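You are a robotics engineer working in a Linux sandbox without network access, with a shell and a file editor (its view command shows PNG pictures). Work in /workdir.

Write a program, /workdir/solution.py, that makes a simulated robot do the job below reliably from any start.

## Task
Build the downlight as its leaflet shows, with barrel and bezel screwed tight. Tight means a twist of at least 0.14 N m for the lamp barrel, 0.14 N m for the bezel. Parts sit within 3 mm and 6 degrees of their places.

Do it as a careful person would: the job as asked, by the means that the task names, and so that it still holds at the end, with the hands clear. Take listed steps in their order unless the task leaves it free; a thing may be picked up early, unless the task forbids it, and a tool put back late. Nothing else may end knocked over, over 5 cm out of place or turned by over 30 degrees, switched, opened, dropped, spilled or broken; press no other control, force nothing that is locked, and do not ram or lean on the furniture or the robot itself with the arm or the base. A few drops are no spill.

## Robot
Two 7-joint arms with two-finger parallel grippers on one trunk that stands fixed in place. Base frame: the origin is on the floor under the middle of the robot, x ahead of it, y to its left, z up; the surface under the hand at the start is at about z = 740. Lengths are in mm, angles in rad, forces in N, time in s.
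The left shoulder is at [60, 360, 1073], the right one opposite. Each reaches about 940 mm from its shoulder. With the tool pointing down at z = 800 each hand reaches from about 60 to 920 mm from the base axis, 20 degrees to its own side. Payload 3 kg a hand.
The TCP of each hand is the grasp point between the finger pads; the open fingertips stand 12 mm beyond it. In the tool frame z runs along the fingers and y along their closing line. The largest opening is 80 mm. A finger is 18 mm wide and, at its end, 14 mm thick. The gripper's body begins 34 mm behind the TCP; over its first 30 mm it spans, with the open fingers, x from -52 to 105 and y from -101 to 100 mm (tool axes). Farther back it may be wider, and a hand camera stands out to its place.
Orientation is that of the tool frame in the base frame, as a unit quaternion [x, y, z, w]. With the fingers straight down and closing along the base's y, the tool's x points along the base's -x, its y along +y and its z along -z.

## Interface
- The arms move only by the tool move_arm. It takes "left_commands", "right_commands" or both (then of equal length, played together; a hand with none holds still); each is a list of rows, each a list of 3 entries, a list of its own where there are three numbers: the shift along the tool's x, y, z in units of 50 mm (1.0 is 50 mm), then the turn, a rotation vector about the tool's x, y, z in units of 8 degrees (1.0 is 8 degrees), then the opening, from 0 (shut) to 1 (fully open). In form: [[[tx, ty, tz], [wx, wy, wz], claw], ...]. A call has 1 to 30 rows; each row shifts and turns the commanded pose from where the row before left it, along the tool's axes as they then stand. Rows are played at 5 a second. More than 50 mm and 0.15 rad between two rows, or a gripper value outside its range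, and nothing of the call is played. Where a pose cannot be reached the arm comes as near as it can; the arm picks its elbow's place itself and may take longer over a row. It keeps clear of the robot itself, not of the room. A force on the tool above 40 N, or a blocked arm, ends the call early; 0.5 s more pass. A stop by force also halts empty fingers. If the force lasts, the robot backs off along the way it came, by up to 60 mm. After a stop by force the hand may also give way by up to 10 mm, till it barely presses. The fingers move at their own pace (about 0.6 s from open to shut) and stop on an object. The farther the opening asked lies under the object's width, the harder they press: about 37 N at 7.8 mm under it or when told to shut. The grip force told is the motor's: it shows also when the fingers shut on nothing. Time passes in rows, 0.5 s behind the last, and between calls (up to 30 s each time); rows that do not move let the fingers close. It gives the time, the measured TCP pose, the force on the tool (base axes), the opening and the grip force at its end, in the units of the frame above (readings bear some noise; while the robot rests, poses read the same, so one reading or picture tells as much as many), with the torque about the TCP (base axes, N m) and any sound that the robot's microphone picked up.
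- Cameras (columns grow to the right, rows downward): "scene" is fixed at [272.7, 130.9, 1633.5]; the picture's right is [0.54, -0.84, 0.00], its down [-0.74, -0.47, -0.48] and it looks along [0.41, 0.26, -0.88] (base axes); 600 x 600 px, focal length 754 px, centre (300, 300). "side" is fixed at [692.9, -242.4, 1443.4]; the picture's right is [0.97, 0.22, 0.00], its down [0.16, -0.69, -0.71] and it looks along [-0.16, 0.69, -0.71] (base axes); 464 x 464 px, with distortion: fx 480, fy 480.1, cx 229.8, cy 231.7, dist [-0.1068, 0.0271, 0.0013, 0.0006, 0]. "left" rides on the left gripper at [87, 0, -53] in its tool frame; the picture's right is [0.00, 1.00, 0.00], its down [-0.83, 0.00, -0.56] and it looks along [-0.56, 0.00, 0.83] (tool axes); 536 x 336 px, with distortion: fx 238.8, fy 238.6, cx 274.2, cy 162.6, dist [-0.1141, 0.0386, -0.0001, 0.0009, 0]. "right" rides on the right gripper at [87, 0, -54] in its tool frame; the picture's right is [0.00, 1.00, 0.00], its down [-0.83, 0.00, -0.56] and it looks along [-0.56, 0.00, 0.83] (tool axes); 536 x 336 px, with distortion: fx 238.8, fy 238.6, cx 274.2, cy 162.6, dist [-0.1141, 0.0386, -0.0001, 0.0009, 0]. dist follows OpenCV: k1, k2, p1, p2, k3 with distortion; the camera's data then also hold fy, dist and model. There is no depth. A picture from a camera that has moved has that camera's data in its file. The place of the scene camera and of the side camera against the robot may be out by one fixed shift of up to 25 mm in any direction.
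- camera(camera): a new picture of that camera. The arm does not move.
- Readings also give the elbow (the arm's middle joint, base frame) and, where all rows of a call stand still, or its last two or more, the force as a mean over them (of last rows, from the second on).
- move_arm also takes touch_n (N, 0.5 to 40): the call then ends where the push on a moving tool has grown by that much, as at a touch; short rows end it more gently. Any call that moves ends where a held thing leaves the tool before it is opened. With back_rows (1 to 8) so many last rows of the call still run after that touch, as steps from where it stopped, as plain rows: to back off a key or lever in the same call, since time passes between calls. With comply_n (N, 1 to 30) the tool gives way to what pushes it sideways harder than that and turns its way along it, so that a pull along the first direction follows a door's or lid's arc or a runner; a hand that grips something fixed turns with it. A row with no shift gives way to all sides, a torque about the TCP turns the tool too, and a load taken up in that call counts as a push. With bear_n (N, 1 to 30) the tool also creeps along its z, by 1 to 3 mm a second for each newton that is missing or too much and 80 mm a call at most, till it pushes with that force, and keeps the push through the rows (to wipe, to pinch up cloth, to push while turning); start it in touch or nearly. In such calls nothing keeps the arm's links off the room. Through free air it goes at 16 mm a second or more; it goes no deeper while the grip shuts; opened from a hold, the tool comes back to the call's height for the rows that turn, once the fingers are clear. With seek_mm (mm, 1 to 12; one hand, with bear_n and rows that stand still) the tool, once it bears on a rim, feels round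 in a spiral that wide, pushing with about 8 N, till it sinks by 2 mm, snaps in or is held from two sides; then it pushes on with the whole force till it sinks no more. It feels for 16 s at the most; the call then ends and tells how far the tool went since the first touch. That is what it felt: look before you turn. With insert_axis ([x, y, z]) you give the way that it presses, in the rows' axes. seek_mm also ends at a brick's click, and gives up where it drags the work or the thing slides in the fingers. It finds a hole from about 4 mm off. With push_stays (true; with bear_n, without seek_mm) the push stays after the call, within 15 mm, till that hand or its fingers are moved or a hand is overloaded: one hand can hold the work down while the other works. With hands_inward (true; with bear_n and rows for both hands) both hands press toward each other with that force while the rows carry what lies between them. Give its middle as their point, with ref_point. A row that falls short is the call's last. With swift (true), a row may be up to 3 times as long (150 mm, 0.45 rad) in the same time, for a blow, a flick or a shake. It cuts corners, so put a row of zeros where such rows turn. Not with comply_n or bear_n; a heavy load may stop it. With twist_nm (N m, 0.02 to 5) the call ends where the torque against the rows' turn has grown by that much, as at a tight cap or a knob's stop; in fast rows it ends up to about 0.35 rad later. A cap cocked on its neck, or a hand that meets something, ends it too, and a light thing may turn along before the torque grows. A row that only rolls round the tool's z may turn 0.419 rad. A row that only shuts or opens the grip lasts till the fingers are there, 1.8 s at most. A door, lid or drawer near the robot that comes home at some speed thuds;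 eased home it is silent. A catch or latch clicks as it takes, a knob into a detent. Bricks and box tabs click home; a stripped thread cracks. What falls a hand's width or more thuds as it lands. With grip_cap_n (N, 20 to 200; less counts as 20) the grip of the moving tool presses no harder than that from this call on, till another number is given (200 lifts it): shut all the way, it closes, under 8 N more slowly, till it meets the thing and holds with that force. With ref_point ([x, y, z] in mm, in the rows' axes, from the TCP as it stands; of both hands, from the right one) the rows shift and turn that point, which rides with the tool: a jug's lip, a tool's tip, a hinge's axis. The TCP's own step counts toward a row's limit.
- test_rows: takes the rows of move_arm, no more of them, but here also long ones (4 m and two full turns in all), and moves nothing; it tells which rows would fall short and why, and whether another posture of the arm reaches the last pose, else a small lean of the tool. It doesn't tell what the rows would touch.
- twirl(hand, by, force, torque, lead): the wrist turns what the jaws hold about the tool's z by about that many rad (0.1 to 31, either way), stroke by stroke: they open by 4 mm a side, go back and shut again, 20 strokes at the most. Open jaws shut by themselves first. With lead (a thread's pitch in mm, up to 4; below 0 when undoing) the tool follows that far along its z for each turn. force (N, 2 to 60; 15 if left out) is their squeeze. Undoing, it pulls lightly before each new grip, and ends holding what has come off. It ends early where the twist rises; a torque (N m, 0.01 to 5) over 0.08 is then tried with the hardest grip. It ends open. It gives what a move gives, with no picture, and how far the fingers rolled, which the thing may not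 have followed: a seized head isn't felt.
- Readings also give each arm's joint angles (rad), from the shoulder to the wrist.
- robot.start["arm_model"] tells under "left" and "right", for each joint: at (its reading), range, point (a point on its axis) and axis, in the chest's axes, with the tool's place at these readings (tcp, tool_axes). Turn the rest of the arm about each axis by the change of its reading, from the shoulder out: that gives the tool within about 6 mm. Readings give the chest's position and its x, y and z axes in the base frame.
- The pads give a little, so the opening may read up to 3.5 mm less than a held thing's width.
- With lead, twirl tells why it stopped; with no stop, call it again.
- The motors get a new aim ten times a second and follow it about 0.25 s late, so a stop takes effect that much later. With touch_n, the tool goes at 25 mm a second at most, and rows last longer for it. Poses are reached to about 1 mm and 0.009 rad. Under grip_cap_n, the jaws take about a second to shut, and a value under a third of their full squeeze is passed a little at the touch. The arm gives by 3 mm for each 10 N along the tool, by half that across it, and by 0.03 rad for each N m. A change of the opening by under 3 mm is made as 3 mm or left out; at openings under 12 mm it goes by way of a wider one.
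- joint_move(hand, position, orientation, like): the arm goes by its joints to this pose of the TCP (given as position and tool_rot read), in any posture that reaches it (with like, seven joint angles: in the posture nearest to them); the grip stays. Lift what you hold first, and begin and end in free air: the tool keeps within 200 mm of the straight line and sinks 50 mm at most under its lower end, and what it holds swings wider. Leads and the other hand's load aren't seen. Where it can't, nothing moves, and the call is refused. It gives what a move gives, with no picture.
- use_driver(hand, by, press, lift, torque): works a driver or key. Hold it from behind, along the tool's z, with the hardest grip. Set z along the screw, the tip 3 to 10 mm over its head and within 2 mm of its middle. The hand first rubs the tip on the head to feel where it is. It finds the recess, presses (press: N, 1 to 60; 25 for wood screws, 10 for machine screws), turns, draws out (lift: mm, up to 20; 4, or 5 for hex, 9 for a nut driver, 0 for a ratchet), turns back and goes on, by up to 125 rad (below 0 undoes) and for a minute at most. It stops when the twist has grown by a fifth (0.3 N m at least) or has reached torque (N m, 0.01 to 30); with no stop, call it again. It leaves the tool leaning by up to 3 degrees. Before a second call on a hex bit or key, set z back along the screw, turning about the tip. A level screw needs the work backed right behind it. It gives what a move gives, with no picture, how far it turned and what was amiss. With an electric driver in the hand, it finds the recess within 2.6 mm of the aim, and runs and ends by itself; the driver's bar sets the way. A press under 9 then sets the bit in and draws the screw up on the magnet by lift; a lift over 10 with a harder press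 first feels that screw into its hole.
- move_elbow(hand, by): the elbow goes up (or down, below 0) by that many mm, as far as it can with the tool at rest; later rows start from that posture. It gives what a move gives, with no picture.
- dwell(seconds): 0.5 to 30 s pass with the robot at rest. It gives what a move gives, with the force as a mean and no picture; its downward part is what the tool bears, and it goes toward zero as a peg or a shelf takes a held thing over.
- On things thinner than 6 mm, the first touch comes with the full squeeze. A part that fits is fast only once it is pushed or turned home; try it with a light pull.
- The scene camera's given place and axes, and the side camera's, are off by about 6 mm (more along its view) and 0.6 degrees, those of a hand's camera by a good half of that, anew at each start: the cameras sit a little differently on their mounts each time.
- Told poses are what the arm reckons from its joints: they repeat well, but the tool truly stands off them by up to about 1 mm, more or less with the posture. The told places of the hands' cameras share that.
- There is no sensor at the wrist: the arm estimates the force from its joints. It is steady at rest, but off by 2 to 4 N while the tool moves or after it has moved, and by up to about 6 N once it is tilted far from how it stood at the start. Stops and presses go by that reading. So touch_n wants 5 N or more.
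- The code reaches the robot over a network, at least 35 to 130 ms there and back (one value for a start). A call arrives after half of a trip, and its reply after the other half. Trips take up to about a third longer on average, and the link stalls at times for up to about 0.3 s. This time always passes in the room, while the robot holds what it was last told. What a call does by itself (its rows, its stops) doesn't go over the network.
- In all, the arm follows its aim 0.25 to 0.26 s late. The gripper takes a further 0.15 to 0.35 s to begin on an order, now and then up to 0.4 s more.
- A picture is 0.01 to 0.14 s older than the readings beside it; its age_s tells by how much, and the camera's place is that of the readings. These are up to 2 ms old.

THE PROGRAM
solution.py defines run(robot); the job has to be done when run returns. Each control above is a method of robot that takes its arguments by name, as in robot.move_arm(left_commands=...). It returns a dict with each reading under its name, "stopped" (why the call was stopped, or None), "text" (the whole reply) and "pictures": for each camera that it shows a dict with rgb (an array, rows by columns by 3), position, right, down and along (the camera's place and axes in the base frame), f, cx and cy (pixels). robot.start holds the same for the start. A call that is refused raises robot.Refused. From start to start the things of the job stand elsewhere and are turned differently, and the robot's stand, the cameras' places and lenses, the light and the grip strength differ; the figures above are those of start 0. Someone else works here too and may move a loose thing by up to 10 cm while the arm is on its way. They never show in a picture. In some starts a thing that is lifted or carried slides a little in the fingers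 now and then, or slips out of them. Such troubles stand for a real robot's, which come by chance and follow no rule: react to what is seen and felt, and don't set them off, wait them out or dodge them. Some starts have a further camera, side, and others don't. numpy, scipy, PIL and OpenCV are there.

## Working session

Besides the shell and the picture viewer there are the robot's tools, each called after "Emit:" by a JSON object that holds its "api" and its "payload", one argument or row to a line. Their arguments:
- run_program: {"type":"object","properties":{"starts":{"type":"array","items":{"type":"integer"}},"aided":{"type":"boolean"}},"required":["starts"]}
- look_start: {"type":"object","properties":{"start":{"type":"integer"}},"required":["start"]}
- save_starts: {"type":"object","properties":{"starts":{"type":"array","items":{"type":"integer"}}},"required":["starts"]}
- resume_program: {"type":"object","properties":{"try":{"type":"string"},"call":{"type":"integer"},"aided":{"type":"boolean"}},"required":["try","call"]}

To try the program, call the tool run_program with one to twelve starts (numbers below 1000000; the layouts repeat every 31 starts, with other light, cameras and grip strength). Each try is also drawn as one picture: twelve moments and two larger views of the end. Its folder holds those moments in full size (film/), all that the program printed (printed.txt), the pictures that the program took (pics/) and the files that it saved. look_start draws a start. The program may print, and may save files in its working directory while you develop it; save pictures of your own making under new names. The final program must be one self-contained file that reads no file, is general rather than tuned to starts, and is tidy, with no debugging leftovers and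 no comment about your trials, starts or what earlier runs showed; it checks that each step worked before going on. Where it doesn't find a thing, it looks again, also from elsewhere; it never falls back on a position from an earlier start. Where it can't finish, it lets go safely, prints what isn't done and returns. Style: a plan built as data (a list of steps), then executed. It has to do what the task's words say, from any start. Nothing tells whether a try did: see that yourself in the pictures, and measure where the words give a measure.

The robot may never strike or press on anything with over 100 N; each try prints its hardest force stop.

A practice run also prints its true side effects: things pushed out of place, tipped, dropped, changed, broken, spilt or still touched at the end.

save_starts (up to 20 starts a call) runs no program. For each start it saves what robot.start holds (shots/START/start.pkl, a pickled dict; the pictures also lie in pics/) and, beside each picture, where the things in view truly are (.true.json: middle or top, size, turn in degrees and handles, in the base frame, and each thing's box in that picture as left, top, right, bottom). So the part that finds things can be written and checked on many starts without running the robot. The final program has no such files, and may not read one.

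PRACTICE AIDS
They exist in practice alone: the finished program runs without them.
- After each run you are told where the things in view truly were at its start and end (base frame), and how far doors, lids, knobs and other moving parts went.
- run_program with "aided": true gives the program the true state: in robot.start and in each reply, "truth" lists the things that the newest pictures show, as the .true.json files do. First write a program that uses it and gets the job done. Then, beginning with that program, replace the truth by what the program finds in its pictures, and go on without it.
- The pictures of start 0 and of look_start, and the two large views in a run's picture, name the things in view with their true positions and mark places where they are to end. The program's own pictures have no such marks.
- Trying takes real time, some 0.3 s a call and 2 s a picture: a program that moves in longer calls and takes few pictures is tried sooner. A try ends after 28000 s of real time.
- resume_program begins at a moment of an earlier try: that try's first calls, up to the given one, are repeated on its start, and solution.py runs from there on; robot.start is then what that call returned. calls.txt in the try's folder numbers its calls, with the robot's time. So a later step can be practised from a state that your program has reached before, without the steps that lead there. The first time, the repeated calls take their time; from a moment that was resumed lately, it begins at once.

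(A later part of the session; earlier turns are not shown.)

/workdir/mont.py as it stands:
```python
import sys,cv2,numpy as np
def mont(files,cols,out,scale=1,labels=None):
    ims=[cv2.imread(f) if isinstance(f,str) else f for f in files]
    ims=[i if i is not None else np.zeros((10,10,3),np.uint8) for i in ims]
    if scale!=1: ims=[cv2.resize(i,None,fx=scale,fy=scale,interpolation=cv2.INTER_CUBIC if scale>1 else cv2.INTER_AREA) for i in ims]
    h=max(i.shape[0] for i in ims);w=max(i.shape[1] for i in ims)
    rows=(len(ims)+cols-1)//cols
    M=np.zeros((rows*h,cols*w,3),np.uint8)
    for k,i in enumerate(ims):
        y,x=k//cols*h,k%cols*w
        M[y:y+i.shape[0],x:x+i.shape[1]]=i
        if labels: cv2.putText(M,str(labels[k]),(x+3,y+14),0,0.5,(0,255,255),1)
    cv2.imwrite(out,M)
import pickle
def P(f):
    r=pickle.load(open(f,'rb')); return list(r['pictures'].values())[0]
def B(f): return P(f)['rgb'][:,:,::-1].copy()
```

View /workdir/pics/m1.png

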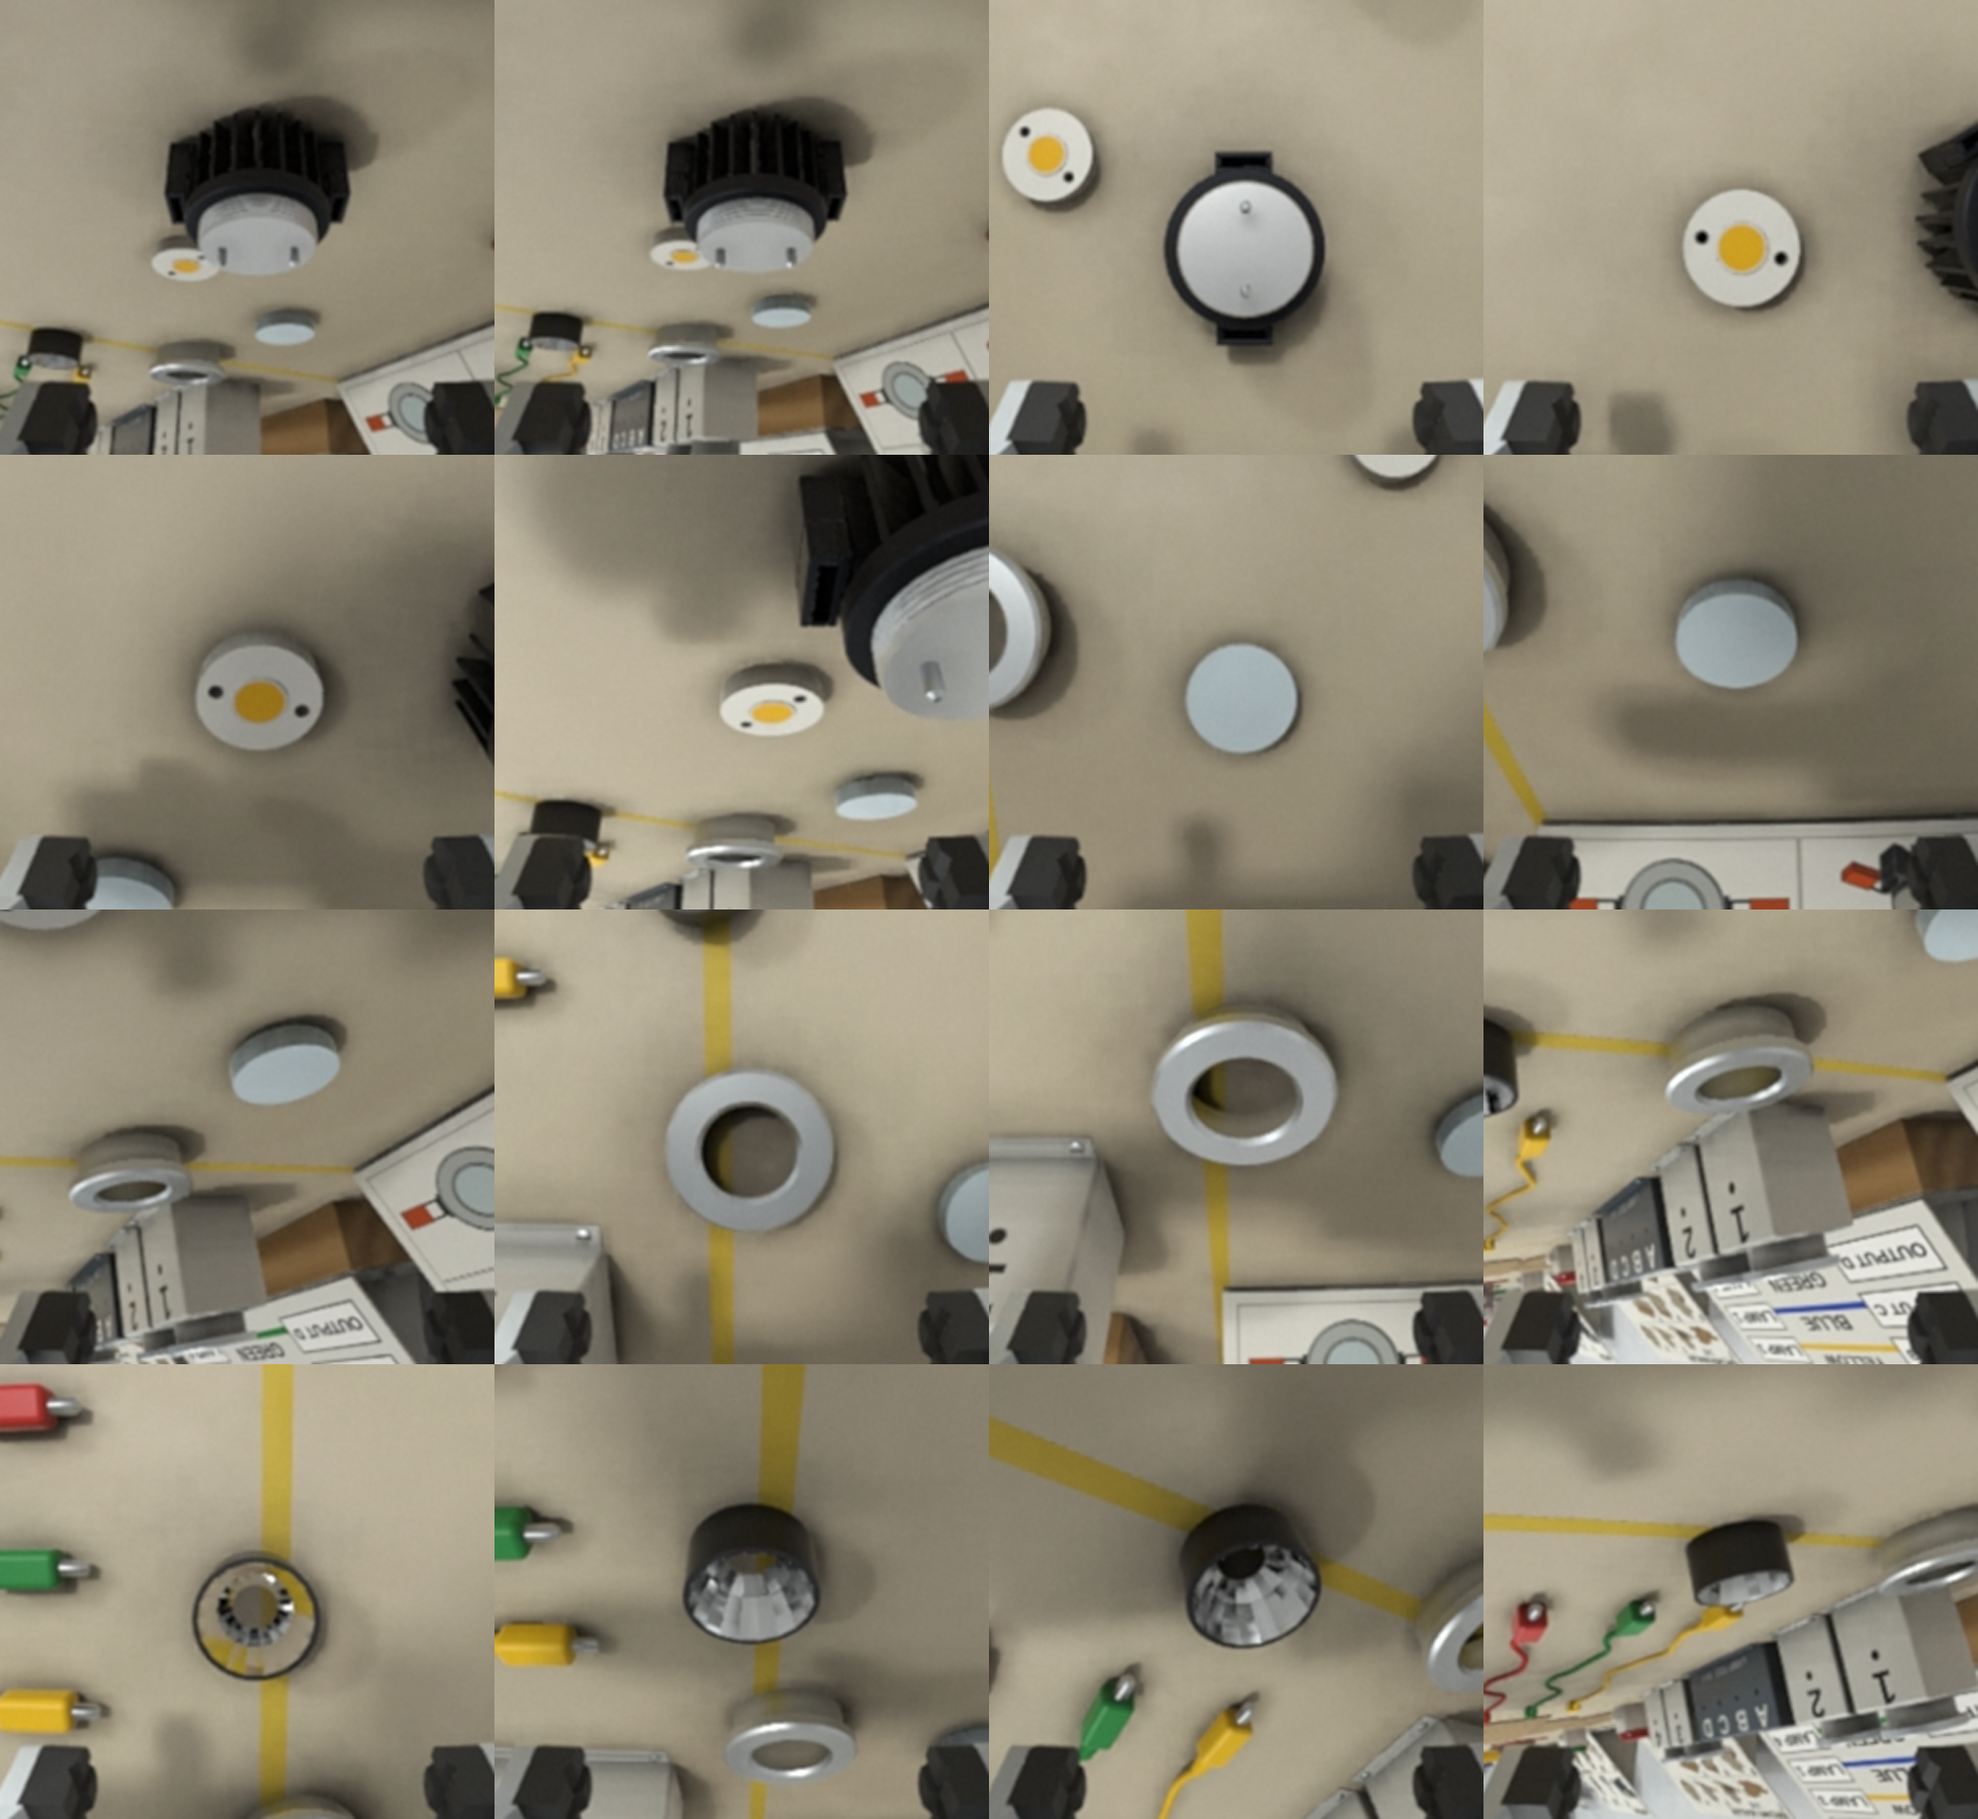

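```bash
cd /workdir; cat > vis0.py <<'E'
import numpy as np, cv2, pickle
from scipy.spatial.transform import Rotation as Rot
from scipy.optimize import least_squares
from scipy.ndimage import map_coordinates, gaussian_filter
class View:
    def __init__(s,pic,cal=np.zeros(6)):
        s.pic=pic; s.rgb=pic['rgb']
        C=np.array([pic['right'],pic['down'],pic['along']],float).T
        u,_,vt=np.linalg.svd(C); s.R0=u@vt; s.t0=np.array(pic['position'],float)
        s.f=np.array([pic['f'],pic.get('fy',pic['f'])]); s.c=np.array([pic['cx'],pic['cy']]); s.d=np.array(pic.get('dist',np.zeros(5)),float)
        s.set(cal); s.img=s.rgb.astype(np.float32)
    def set(s,cal):
        s.R=s.R0@Rot.from_rotvec(np.asarray(cal[3:6])*1e-2).as_matrix(); s.t=s.t0+s.R0@cal[:3]
    def project(s,P):
        q=(np.asarray(P,float)-s.t)@s.R; x=q[...,0]/q[...,2]; y=q[...,1]/q[...,2]
        k1,k2,p1,p2,k3=s.d; r=x*x+y*y; g=1+r*(k1+r*(k2+r*k3))
        return np.stack([x*g+2*p1*x*y+p2*(r+2*x*x),y*g+p1*(r+2*y*y)+2*p2*x*y],-1)*s.f+s.c
    def ray(s,uv):
        K=np.array([[s.f[0],0,s.c[0]],[0,s.f[1],s.c[1]],[0,0,1]])
        xy=cv2.undistortPointsIter(np.array(uv,float).reshape(-1,1,2),K,s.d,None,None,(3,30,1e-8)).reshape(-1,2)
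        return np.c_[xy,np.ones(len(xy))]@s.R.T
    def onz(s,uv,z):
        d=s.ray(uv); return s.t+d*((z-s.t[2])/d[:,2])[:,None]
    def ortho(s,c,half,res,z,yaw=0):
        g=np.arange(-half,half+1e-6,res); X,Y=np.meshgrid(g,-g)
        a=np.radians(yaw)
        P=np.stack([c[0]+X*np.cos(a)-Y*np.sin(a),c[1]+X*np.sin(a)+Y*np.cos(a),np.full_like(X,z)],-1)
        uv=s.project(P).astype(np.float32)
        return cv2.remap(s.rgb,uv[...,0],uv[...,1],cv2.INTER_CUBIC)
def V(f,cal=np.zeros(6)):
    r=pickle.load(open(f,'rb')); return View(list(r['pictures'].values())[0],cal)
def circle(x,y,z,r,n=72,a0=0,a1=2*np.pi):
    a=np.linspace(a0,a1,n,endpoint=False)
    return np.c_[x+r*np.cos(a),y+r*np.sin(a),np.full(n,z)],np.c_[np.cos(a),np.sin(a),0*a]
def edges(v,P,N,reach):
    uv=v.project(P); T=np.cross([0,0,1],N); t=v.project(P+0.01*T)-uv; n=np.c_[t[:,1],-t[:,0]]; n/=np.linalg.norm(n,axis=1)[:,None]
    n*=np.sign(((v.project(P+0.01*N)-uv)*n).sum(1))[:,None]
    s=np.arange(-reach-1,reach+1.01,0.25); q=uv[:,None]+s[None,:,None]*n[:,None]
    pr=np.stack([map_coordinates(v.img[...,k],[q[...,1],q[...,0]],order=3,mode='nearest') for k in range(3)],-1)
    g=np.linalg.norm(pr[:,4:]-pr[:,:-4],axis=-1); s=s[2:-2]
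    i=np.clip(g.argmax(1),1,len(s)-2); k=np.arange(len(P))
    a,b,c=g[k,i-1],g[k,i],g[k,i+1]; off=s[i]+0.25*np.clip(0.5*(a-c)/np.minimum(a-2*b+c,-1e-6),-1,1)
    return uv+off[:,None]*n,n,b
def draw(v,curves,c,half=60,k=5):
    uv=v.project(np.array(c,float)); x0,y0=int(uv[0])-half,int(uv[1])-half
    M=np.array([[k,0,-k*x0],[0,k,-k*y0]],float)
    im=cv2.warpAffine(v.rgb[:,:,::-1],M,(2*half*k,2*half*k),flags=cv2.INTER_CUBIC)
    for P in curves:
        for p in (v.project(P)-[x0,y0])*k: cv2.circle(im,(int(round(p[0])),int(round(p[1]))),1,(0,0,255),-1)
    return im
E
cat > t1.py <<'E'
from vis0 import *
from mont import mont
d='runs/004_start2/'
hs=[V(d+f'hs{k}.pkl') for k in range(13)]
led=[V(d+f'led{k}.pkl') for k in range(3)]+[hs[k] for k in (0,1,2,6,7,8,12)]
# params: cal6, hs x y z r, led x y z r
p=np.r_[np.zeros(6),634,307,780,20,641,227,747,17]
def sets(p):
    o=[]
    for v in hs:
        P,N=circle(*p[6:10]); m=(N@(v.t-P.mean(0)))<15; o.append((v,0,m))
    for v in led:
        P,N=circle(*p[10:14]); m=((N@(v.t-P.mean(0)))<1e9); o.append((v,1,m))
    return o
for reach in (7,5,3,2,1.5,1.5):
    obs=[]
    for v in hs+led: v.set(p[:6])
    for v,k,m in sets(p):
        P,N=circle(*p[6+4*k:10+4*k]); e,n,s=edges(v,P[m],N[m],reach); obs.append((v,k,m,e,n,s>12))
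    def res(p):
        o=[]
        for v,k,m,e,n,w in obs:
            v.set(p[:6]);P,N=circle(*p[6+4*k:10+4*k]); o.append((((v.project(P[m])-e)*n).sum(1))*w)
        return o
    r=least_squares(lambda p:np.concatenate(res(p)),p,loss='cauchy',f_scale=0.3); p=r.x
    print(np.round(p,2),np.median(np.abs(r.fun)))
print([round(float(np.median(np.abs(x))),2) for x in res(p)])
np.save('cal2.npy',p[:6])
mont([draw(v,[circle(*p[6:10])[0]],p[6:9],65,3) for v in hs]+[draw(v,[circle(*p[10:14])[0]],p[10:13],39,5) for v in led[:7]],5,'pics/m1.png')
E
python3 t1.py
```

```text
[-2.8600e+00 -1.8400e+00 -6.3300e+00  2.2000e-01 -2.0000e-01 -6.1000e-01
  6.3541e+02  3.0572e+02  7.7935e+02  1.9610e+01  6.4239e+02  2.2614e+02
  7.4748e+02  1.6440e+01] 0.3610732167672466
[-3.1000e+00 -2.1600e+00 -7.4100e+00  5.0000e-02 -1.3000e-01 -1.0000e-02
  6.3542e+02  3.0543e+02  7.7929e+02  1.9930e+01  6.4195e+02  2.2575e+02
  7.4762e+02  1.7110e+01] 0.20611160112498264
[-3.1000e+00 -2.1400e+00 -7.4300e+00  5.0000e-02 -1.4000e-01 -2.0000e-02
  6.3542e+02  3.0543e+02  7.7932e+02  1.9930e+01  6.4196e+02  2.2574e+02
  7.4763e+02  1.7110e+01] 0.20064049973345657
[-3.1000e+00 -2.1200e+00 -7.4100e+00  6.0000e-02 -1.4000e-01 -3.0000e-02
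  6.3543e+02  3.0543e+02  7.7934e+02  1.9920e+01  6.4196e+02  2.2574e+02
  7.4764e+02  1.7110e+01] 0.19598180931433476
[-3.1000e+00 -2.1300e+00 -7.4100e+00  6.0000e-02 -1.4000e-01 -3.0000e-02
  6.3543e+02  3.0543e+02  7.7933e+02  1.9930e+01  6.4196e+02  2.2574e+02
  7.4764e+02  1.7110e+01] 0.19342822255938863
[-3.1100e+00 -2.1300e+00 -7.4200e+00  6.0000e-02 -1.3000e-01 -3.0000e-02
  6.3543e+02  3.0543e+02  7.7933e+02  1.9930e+01  6.4196e+02  2.2574e+02
  7.4764e+02  1.7110e+01] 0.19328013565847219
[0.21, 0.15, 0.2, 0.28, 0.39, 0.73, 0.33, 0.08, 0.27, 0.3, 0.45, 0.56, 0.12, 0.12, 0.26, 0.1, 0.09, 0.24, 0.18, 0.26, 0.17, 0.24, 0.05]
```

View /workdir/pics/m1.png

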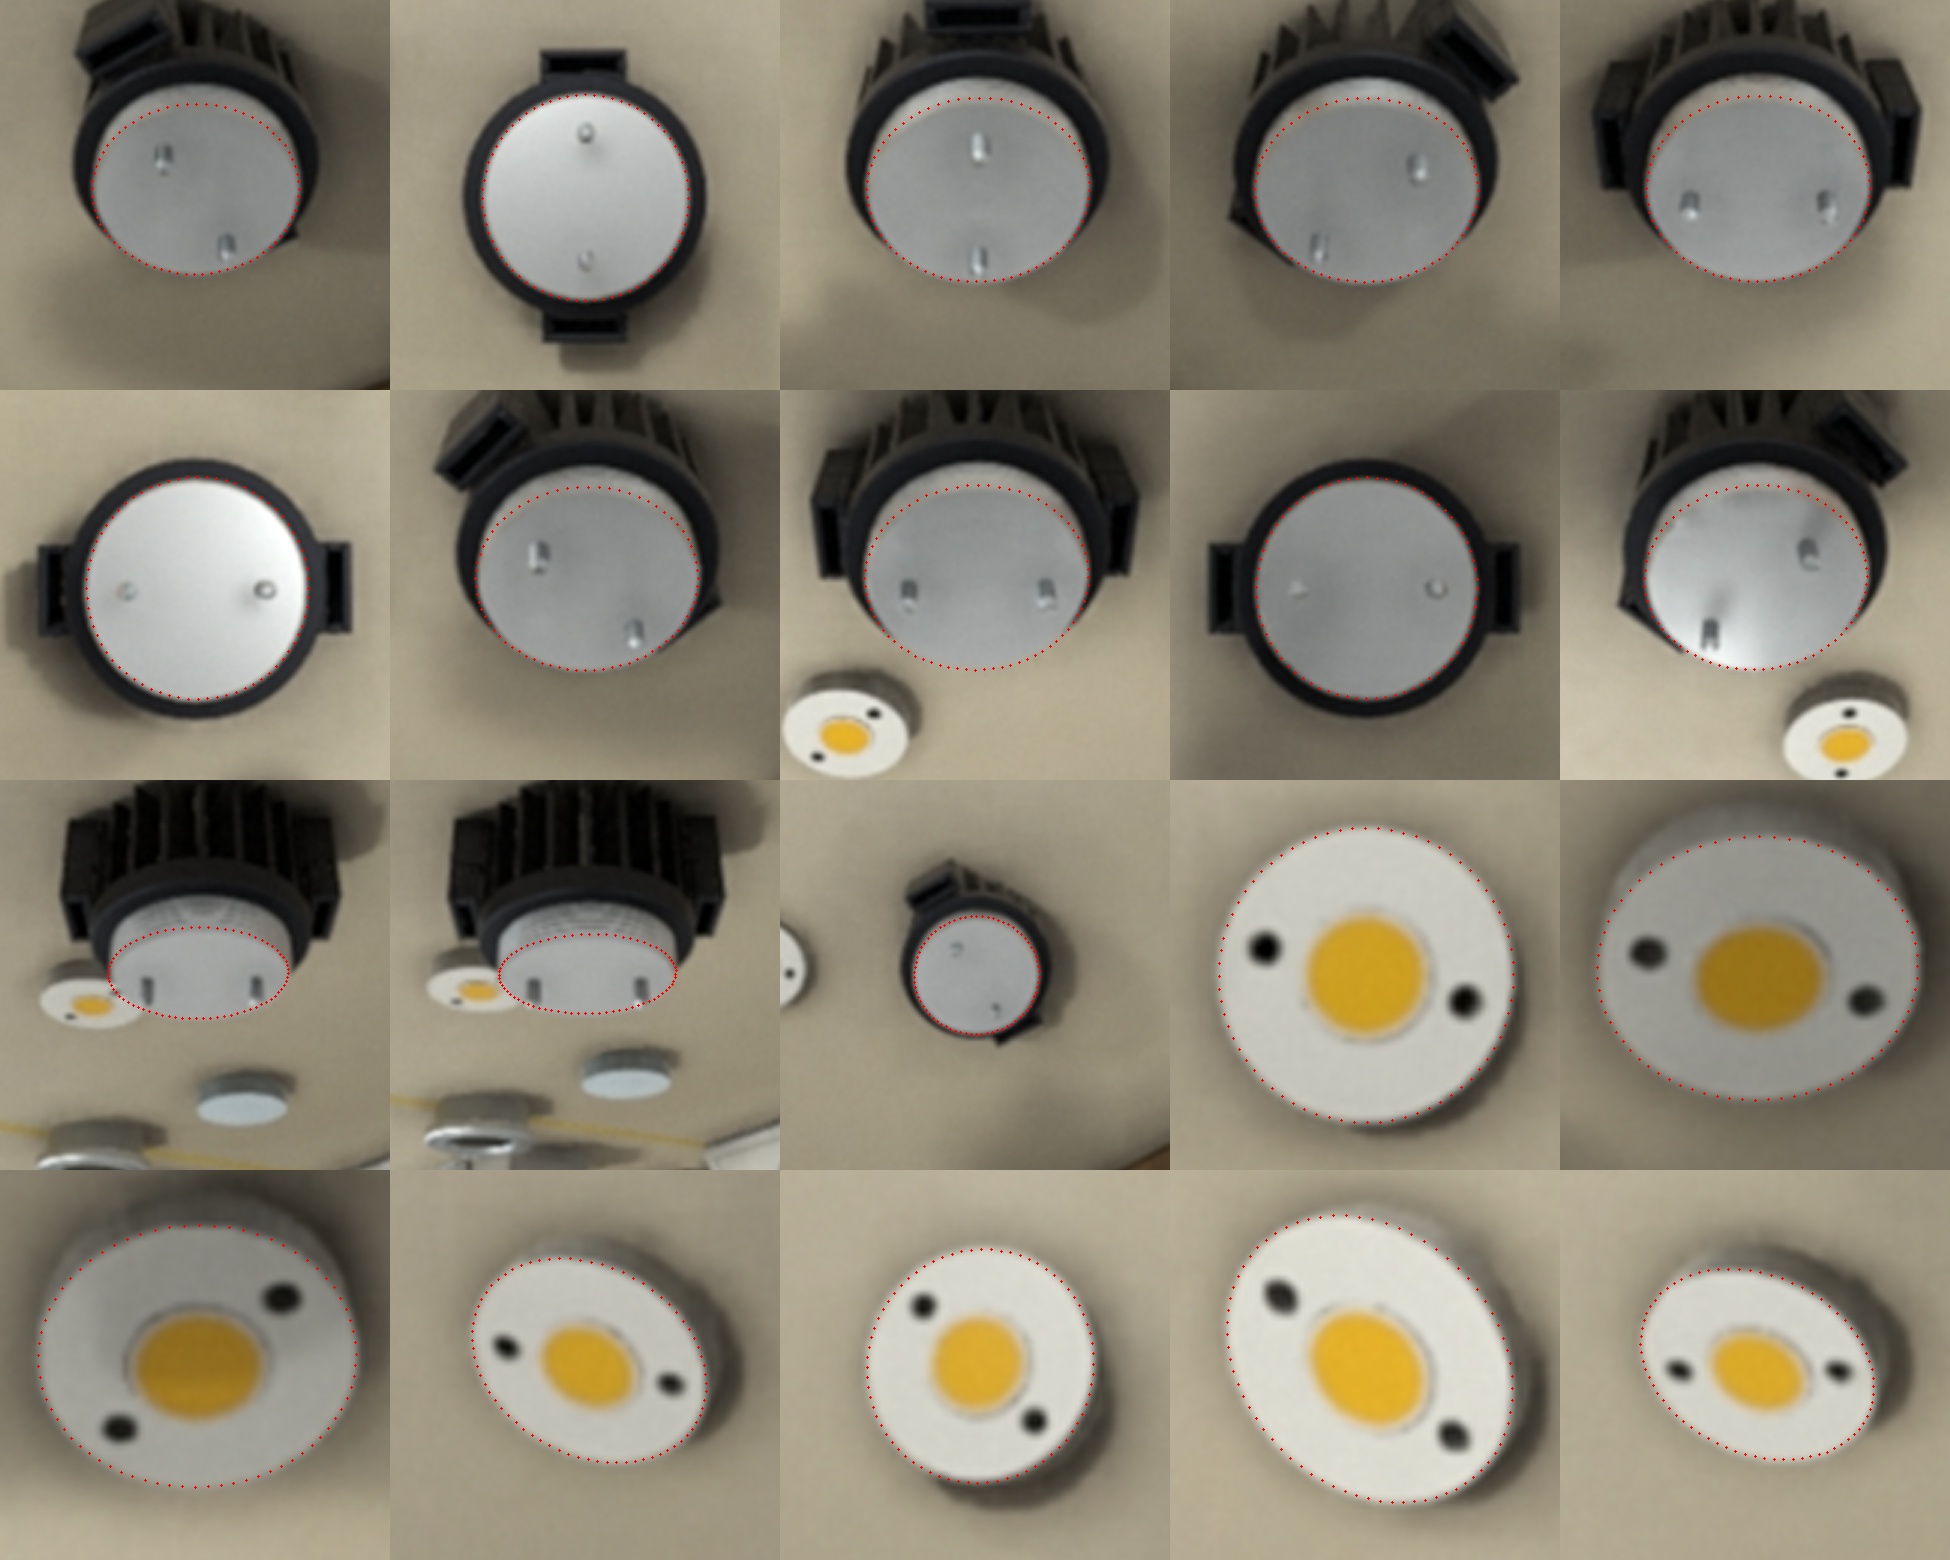

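```bash
cd /workdir; cat > t2.py <<'E'
from vis0 import *
from mont import mont
cal=np.load('cal2.npy')
d='runs/004_start2/'
hs=[V(d+f'hs{k}.pkl',cal) for k in range(13)]
c=np.array([635.43,305.43]); z0=739.4
def grid(im,half,res,g=False):
    im=im[:,:,::-1].copy()
    if g: im=(255*(im/255.)**0.5).astype(np.uint8)
    for m in range(-int(half)//5*5,int(half)+1,5):
        p=int(round((m+half)/res))
        for q in range(-int(half)//5*5,int(half)+1,5):
            cv2.circle(im,(p,int(round((q+half)/res))),2 if m%10==0 and q%10==0 else 1,(0,0,255) if m and q else (0,255,0),-1)
    return im
ims=[]
for k,z in [(1,30),(5,30),(8,30),(2,30),(4,30),(7,30)]:
    ims.append(grid(hs[k].ortho(c,40,0.125,z0+z,30),40,0.125,True))
mont(ims,3,'pics/m1.png')
# vertical plane ortho through the axis
def vort(v,c,yaw,half=40,res=0.125,zc=765,off=0):
    g=np.arange(-half,half+1e-6,res); X,Y=np.meshgrid(g,-g);a=np.radians(yaw)
    P=np.stack([c[0]+X*np.cos(a)-off*np.sin(a),c[1]+X*np.sin(a)+off*np.cos(a),zc+Y],-1)
    uv=v.project(P).astype(np.float32)
    return cv2.remap(v.rgb,uv[...,0],uv[...,1],cv2.INTER_CUBIC)
mont([grid(vort(hs[11],c,30,zc=z0+20,off=o),40,0.125,True) for o in (0,9)],2,'pics/m2.png',scale=1.5)
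E
python3 t2.py
```

```text
(no output)
```

View /workdir/pics/m1.png

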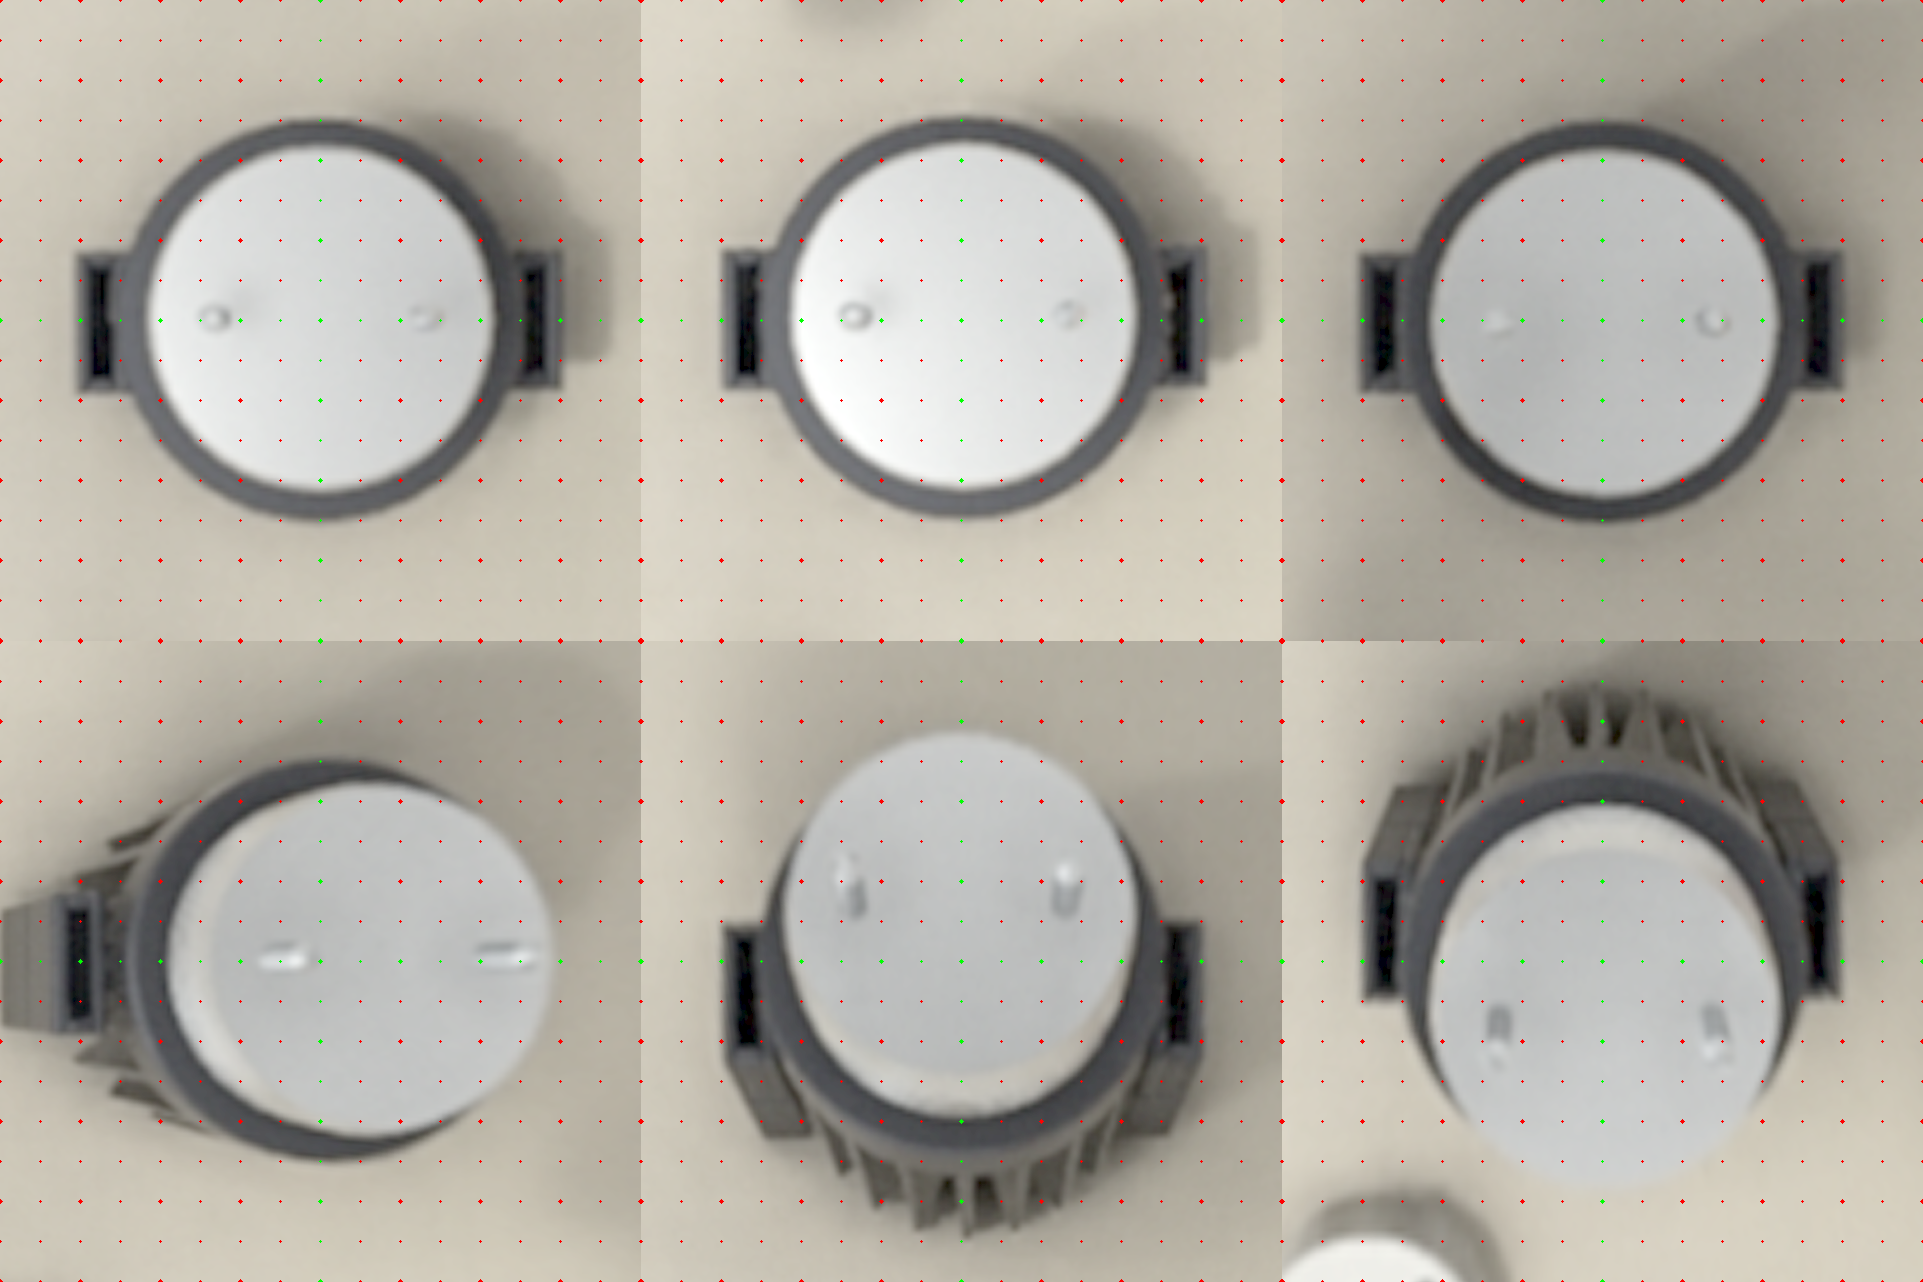

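View /workdir/pics/m2.png

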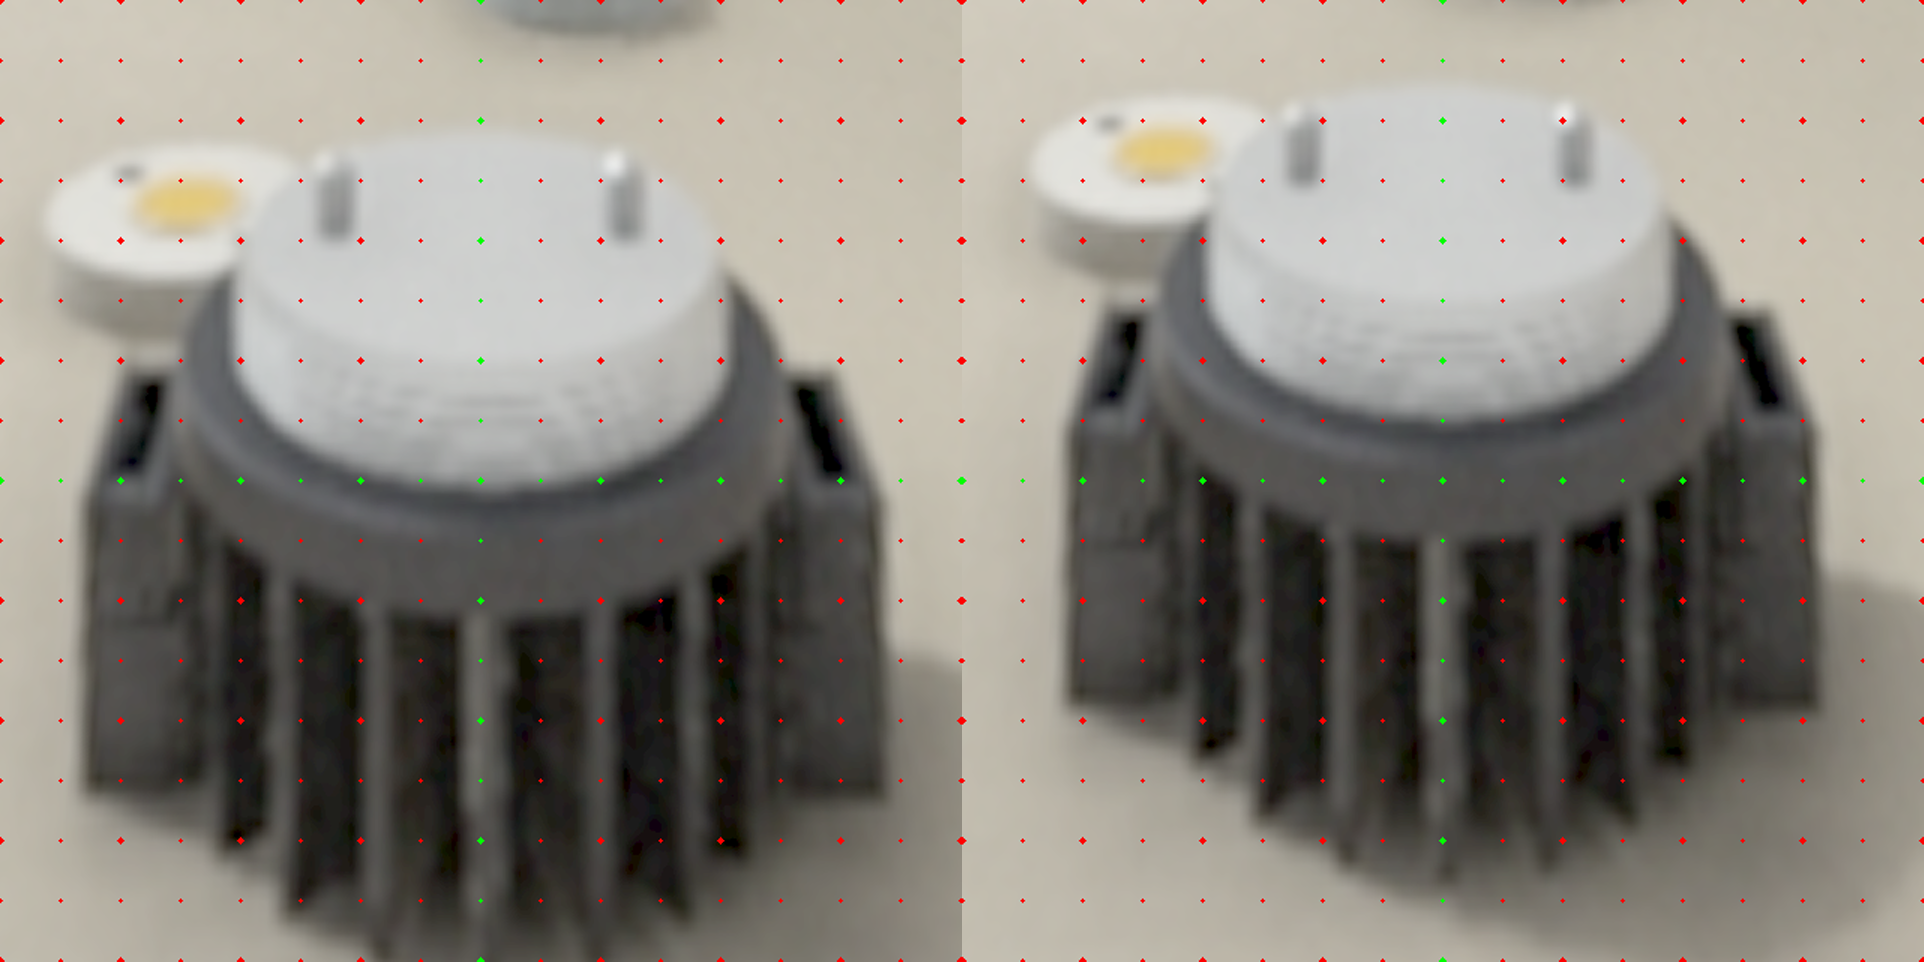

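```bash
cd /workdir; cat >> vis0.py <<'E'
def grid(im,half,res,g=False):
    im=im[:,:,::-1].copy()
    if g: im=(255*(im/255.)**0.5).astype(np.uint8)
    for m in range(-int(half)//5*5,int(half)+1,5):
        p=int(round((m+half)/res))
        for q in range(-int(half)//5*5,int(half)+1,5):
            cv2.circle(im,(p,int(round((q+half)/res))),2 if m%10==0 and q%10==0 else 1,(0,0,255) if m and q else (0,255,0),-1)
    return im
def vort(v,c,yaw,half=40,res=0.125,zc=765,off=0):
    g=np.arange(-half,half+1e-6,res); X,Y=np.meshgrid(g,-g);a=np.radians(yaw)
    P=np.stack([c[0]+X*np.cos(a)-off*np.sin(a),c[1]+X*np.sin(a)+off*np.cos(a),zc+Y],-1)
    uv=v.project(P).astype(np.float32)
    return cv2.remap(v.rgb,uv[...,0],uv[...,1],cv2.INTER_CUBIC)
E
cat > t2.py <<'E'
from vis0 import *
from mont import mont
cal=np.load('cal2.npy')
d='runs/003_start2/'
vs=[V(d+f'a{k}.pkl',cal) for k in (6,7)]
ims=[grid(v.ortho(c,30,0.1,762.4,y),30,0.1) for c,y in (((738.4,402.5),123),((779.4,337.5),-57)) for v in vs]
v=V(d+'a12.pkl',cal)
ims.insert(2,grid(v.ortho((493,270.8),30,0.1,773.4,0),30,0.1))
ims.append(grid(V('runs/004_start2/bez0.pkl',cal).ortho((709.4,76),30,0.1,760.4,0),30,0.1))
mont(ims,3,'pics/m1.png')
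E
python3 t2.py
```

```text
(no output)
```

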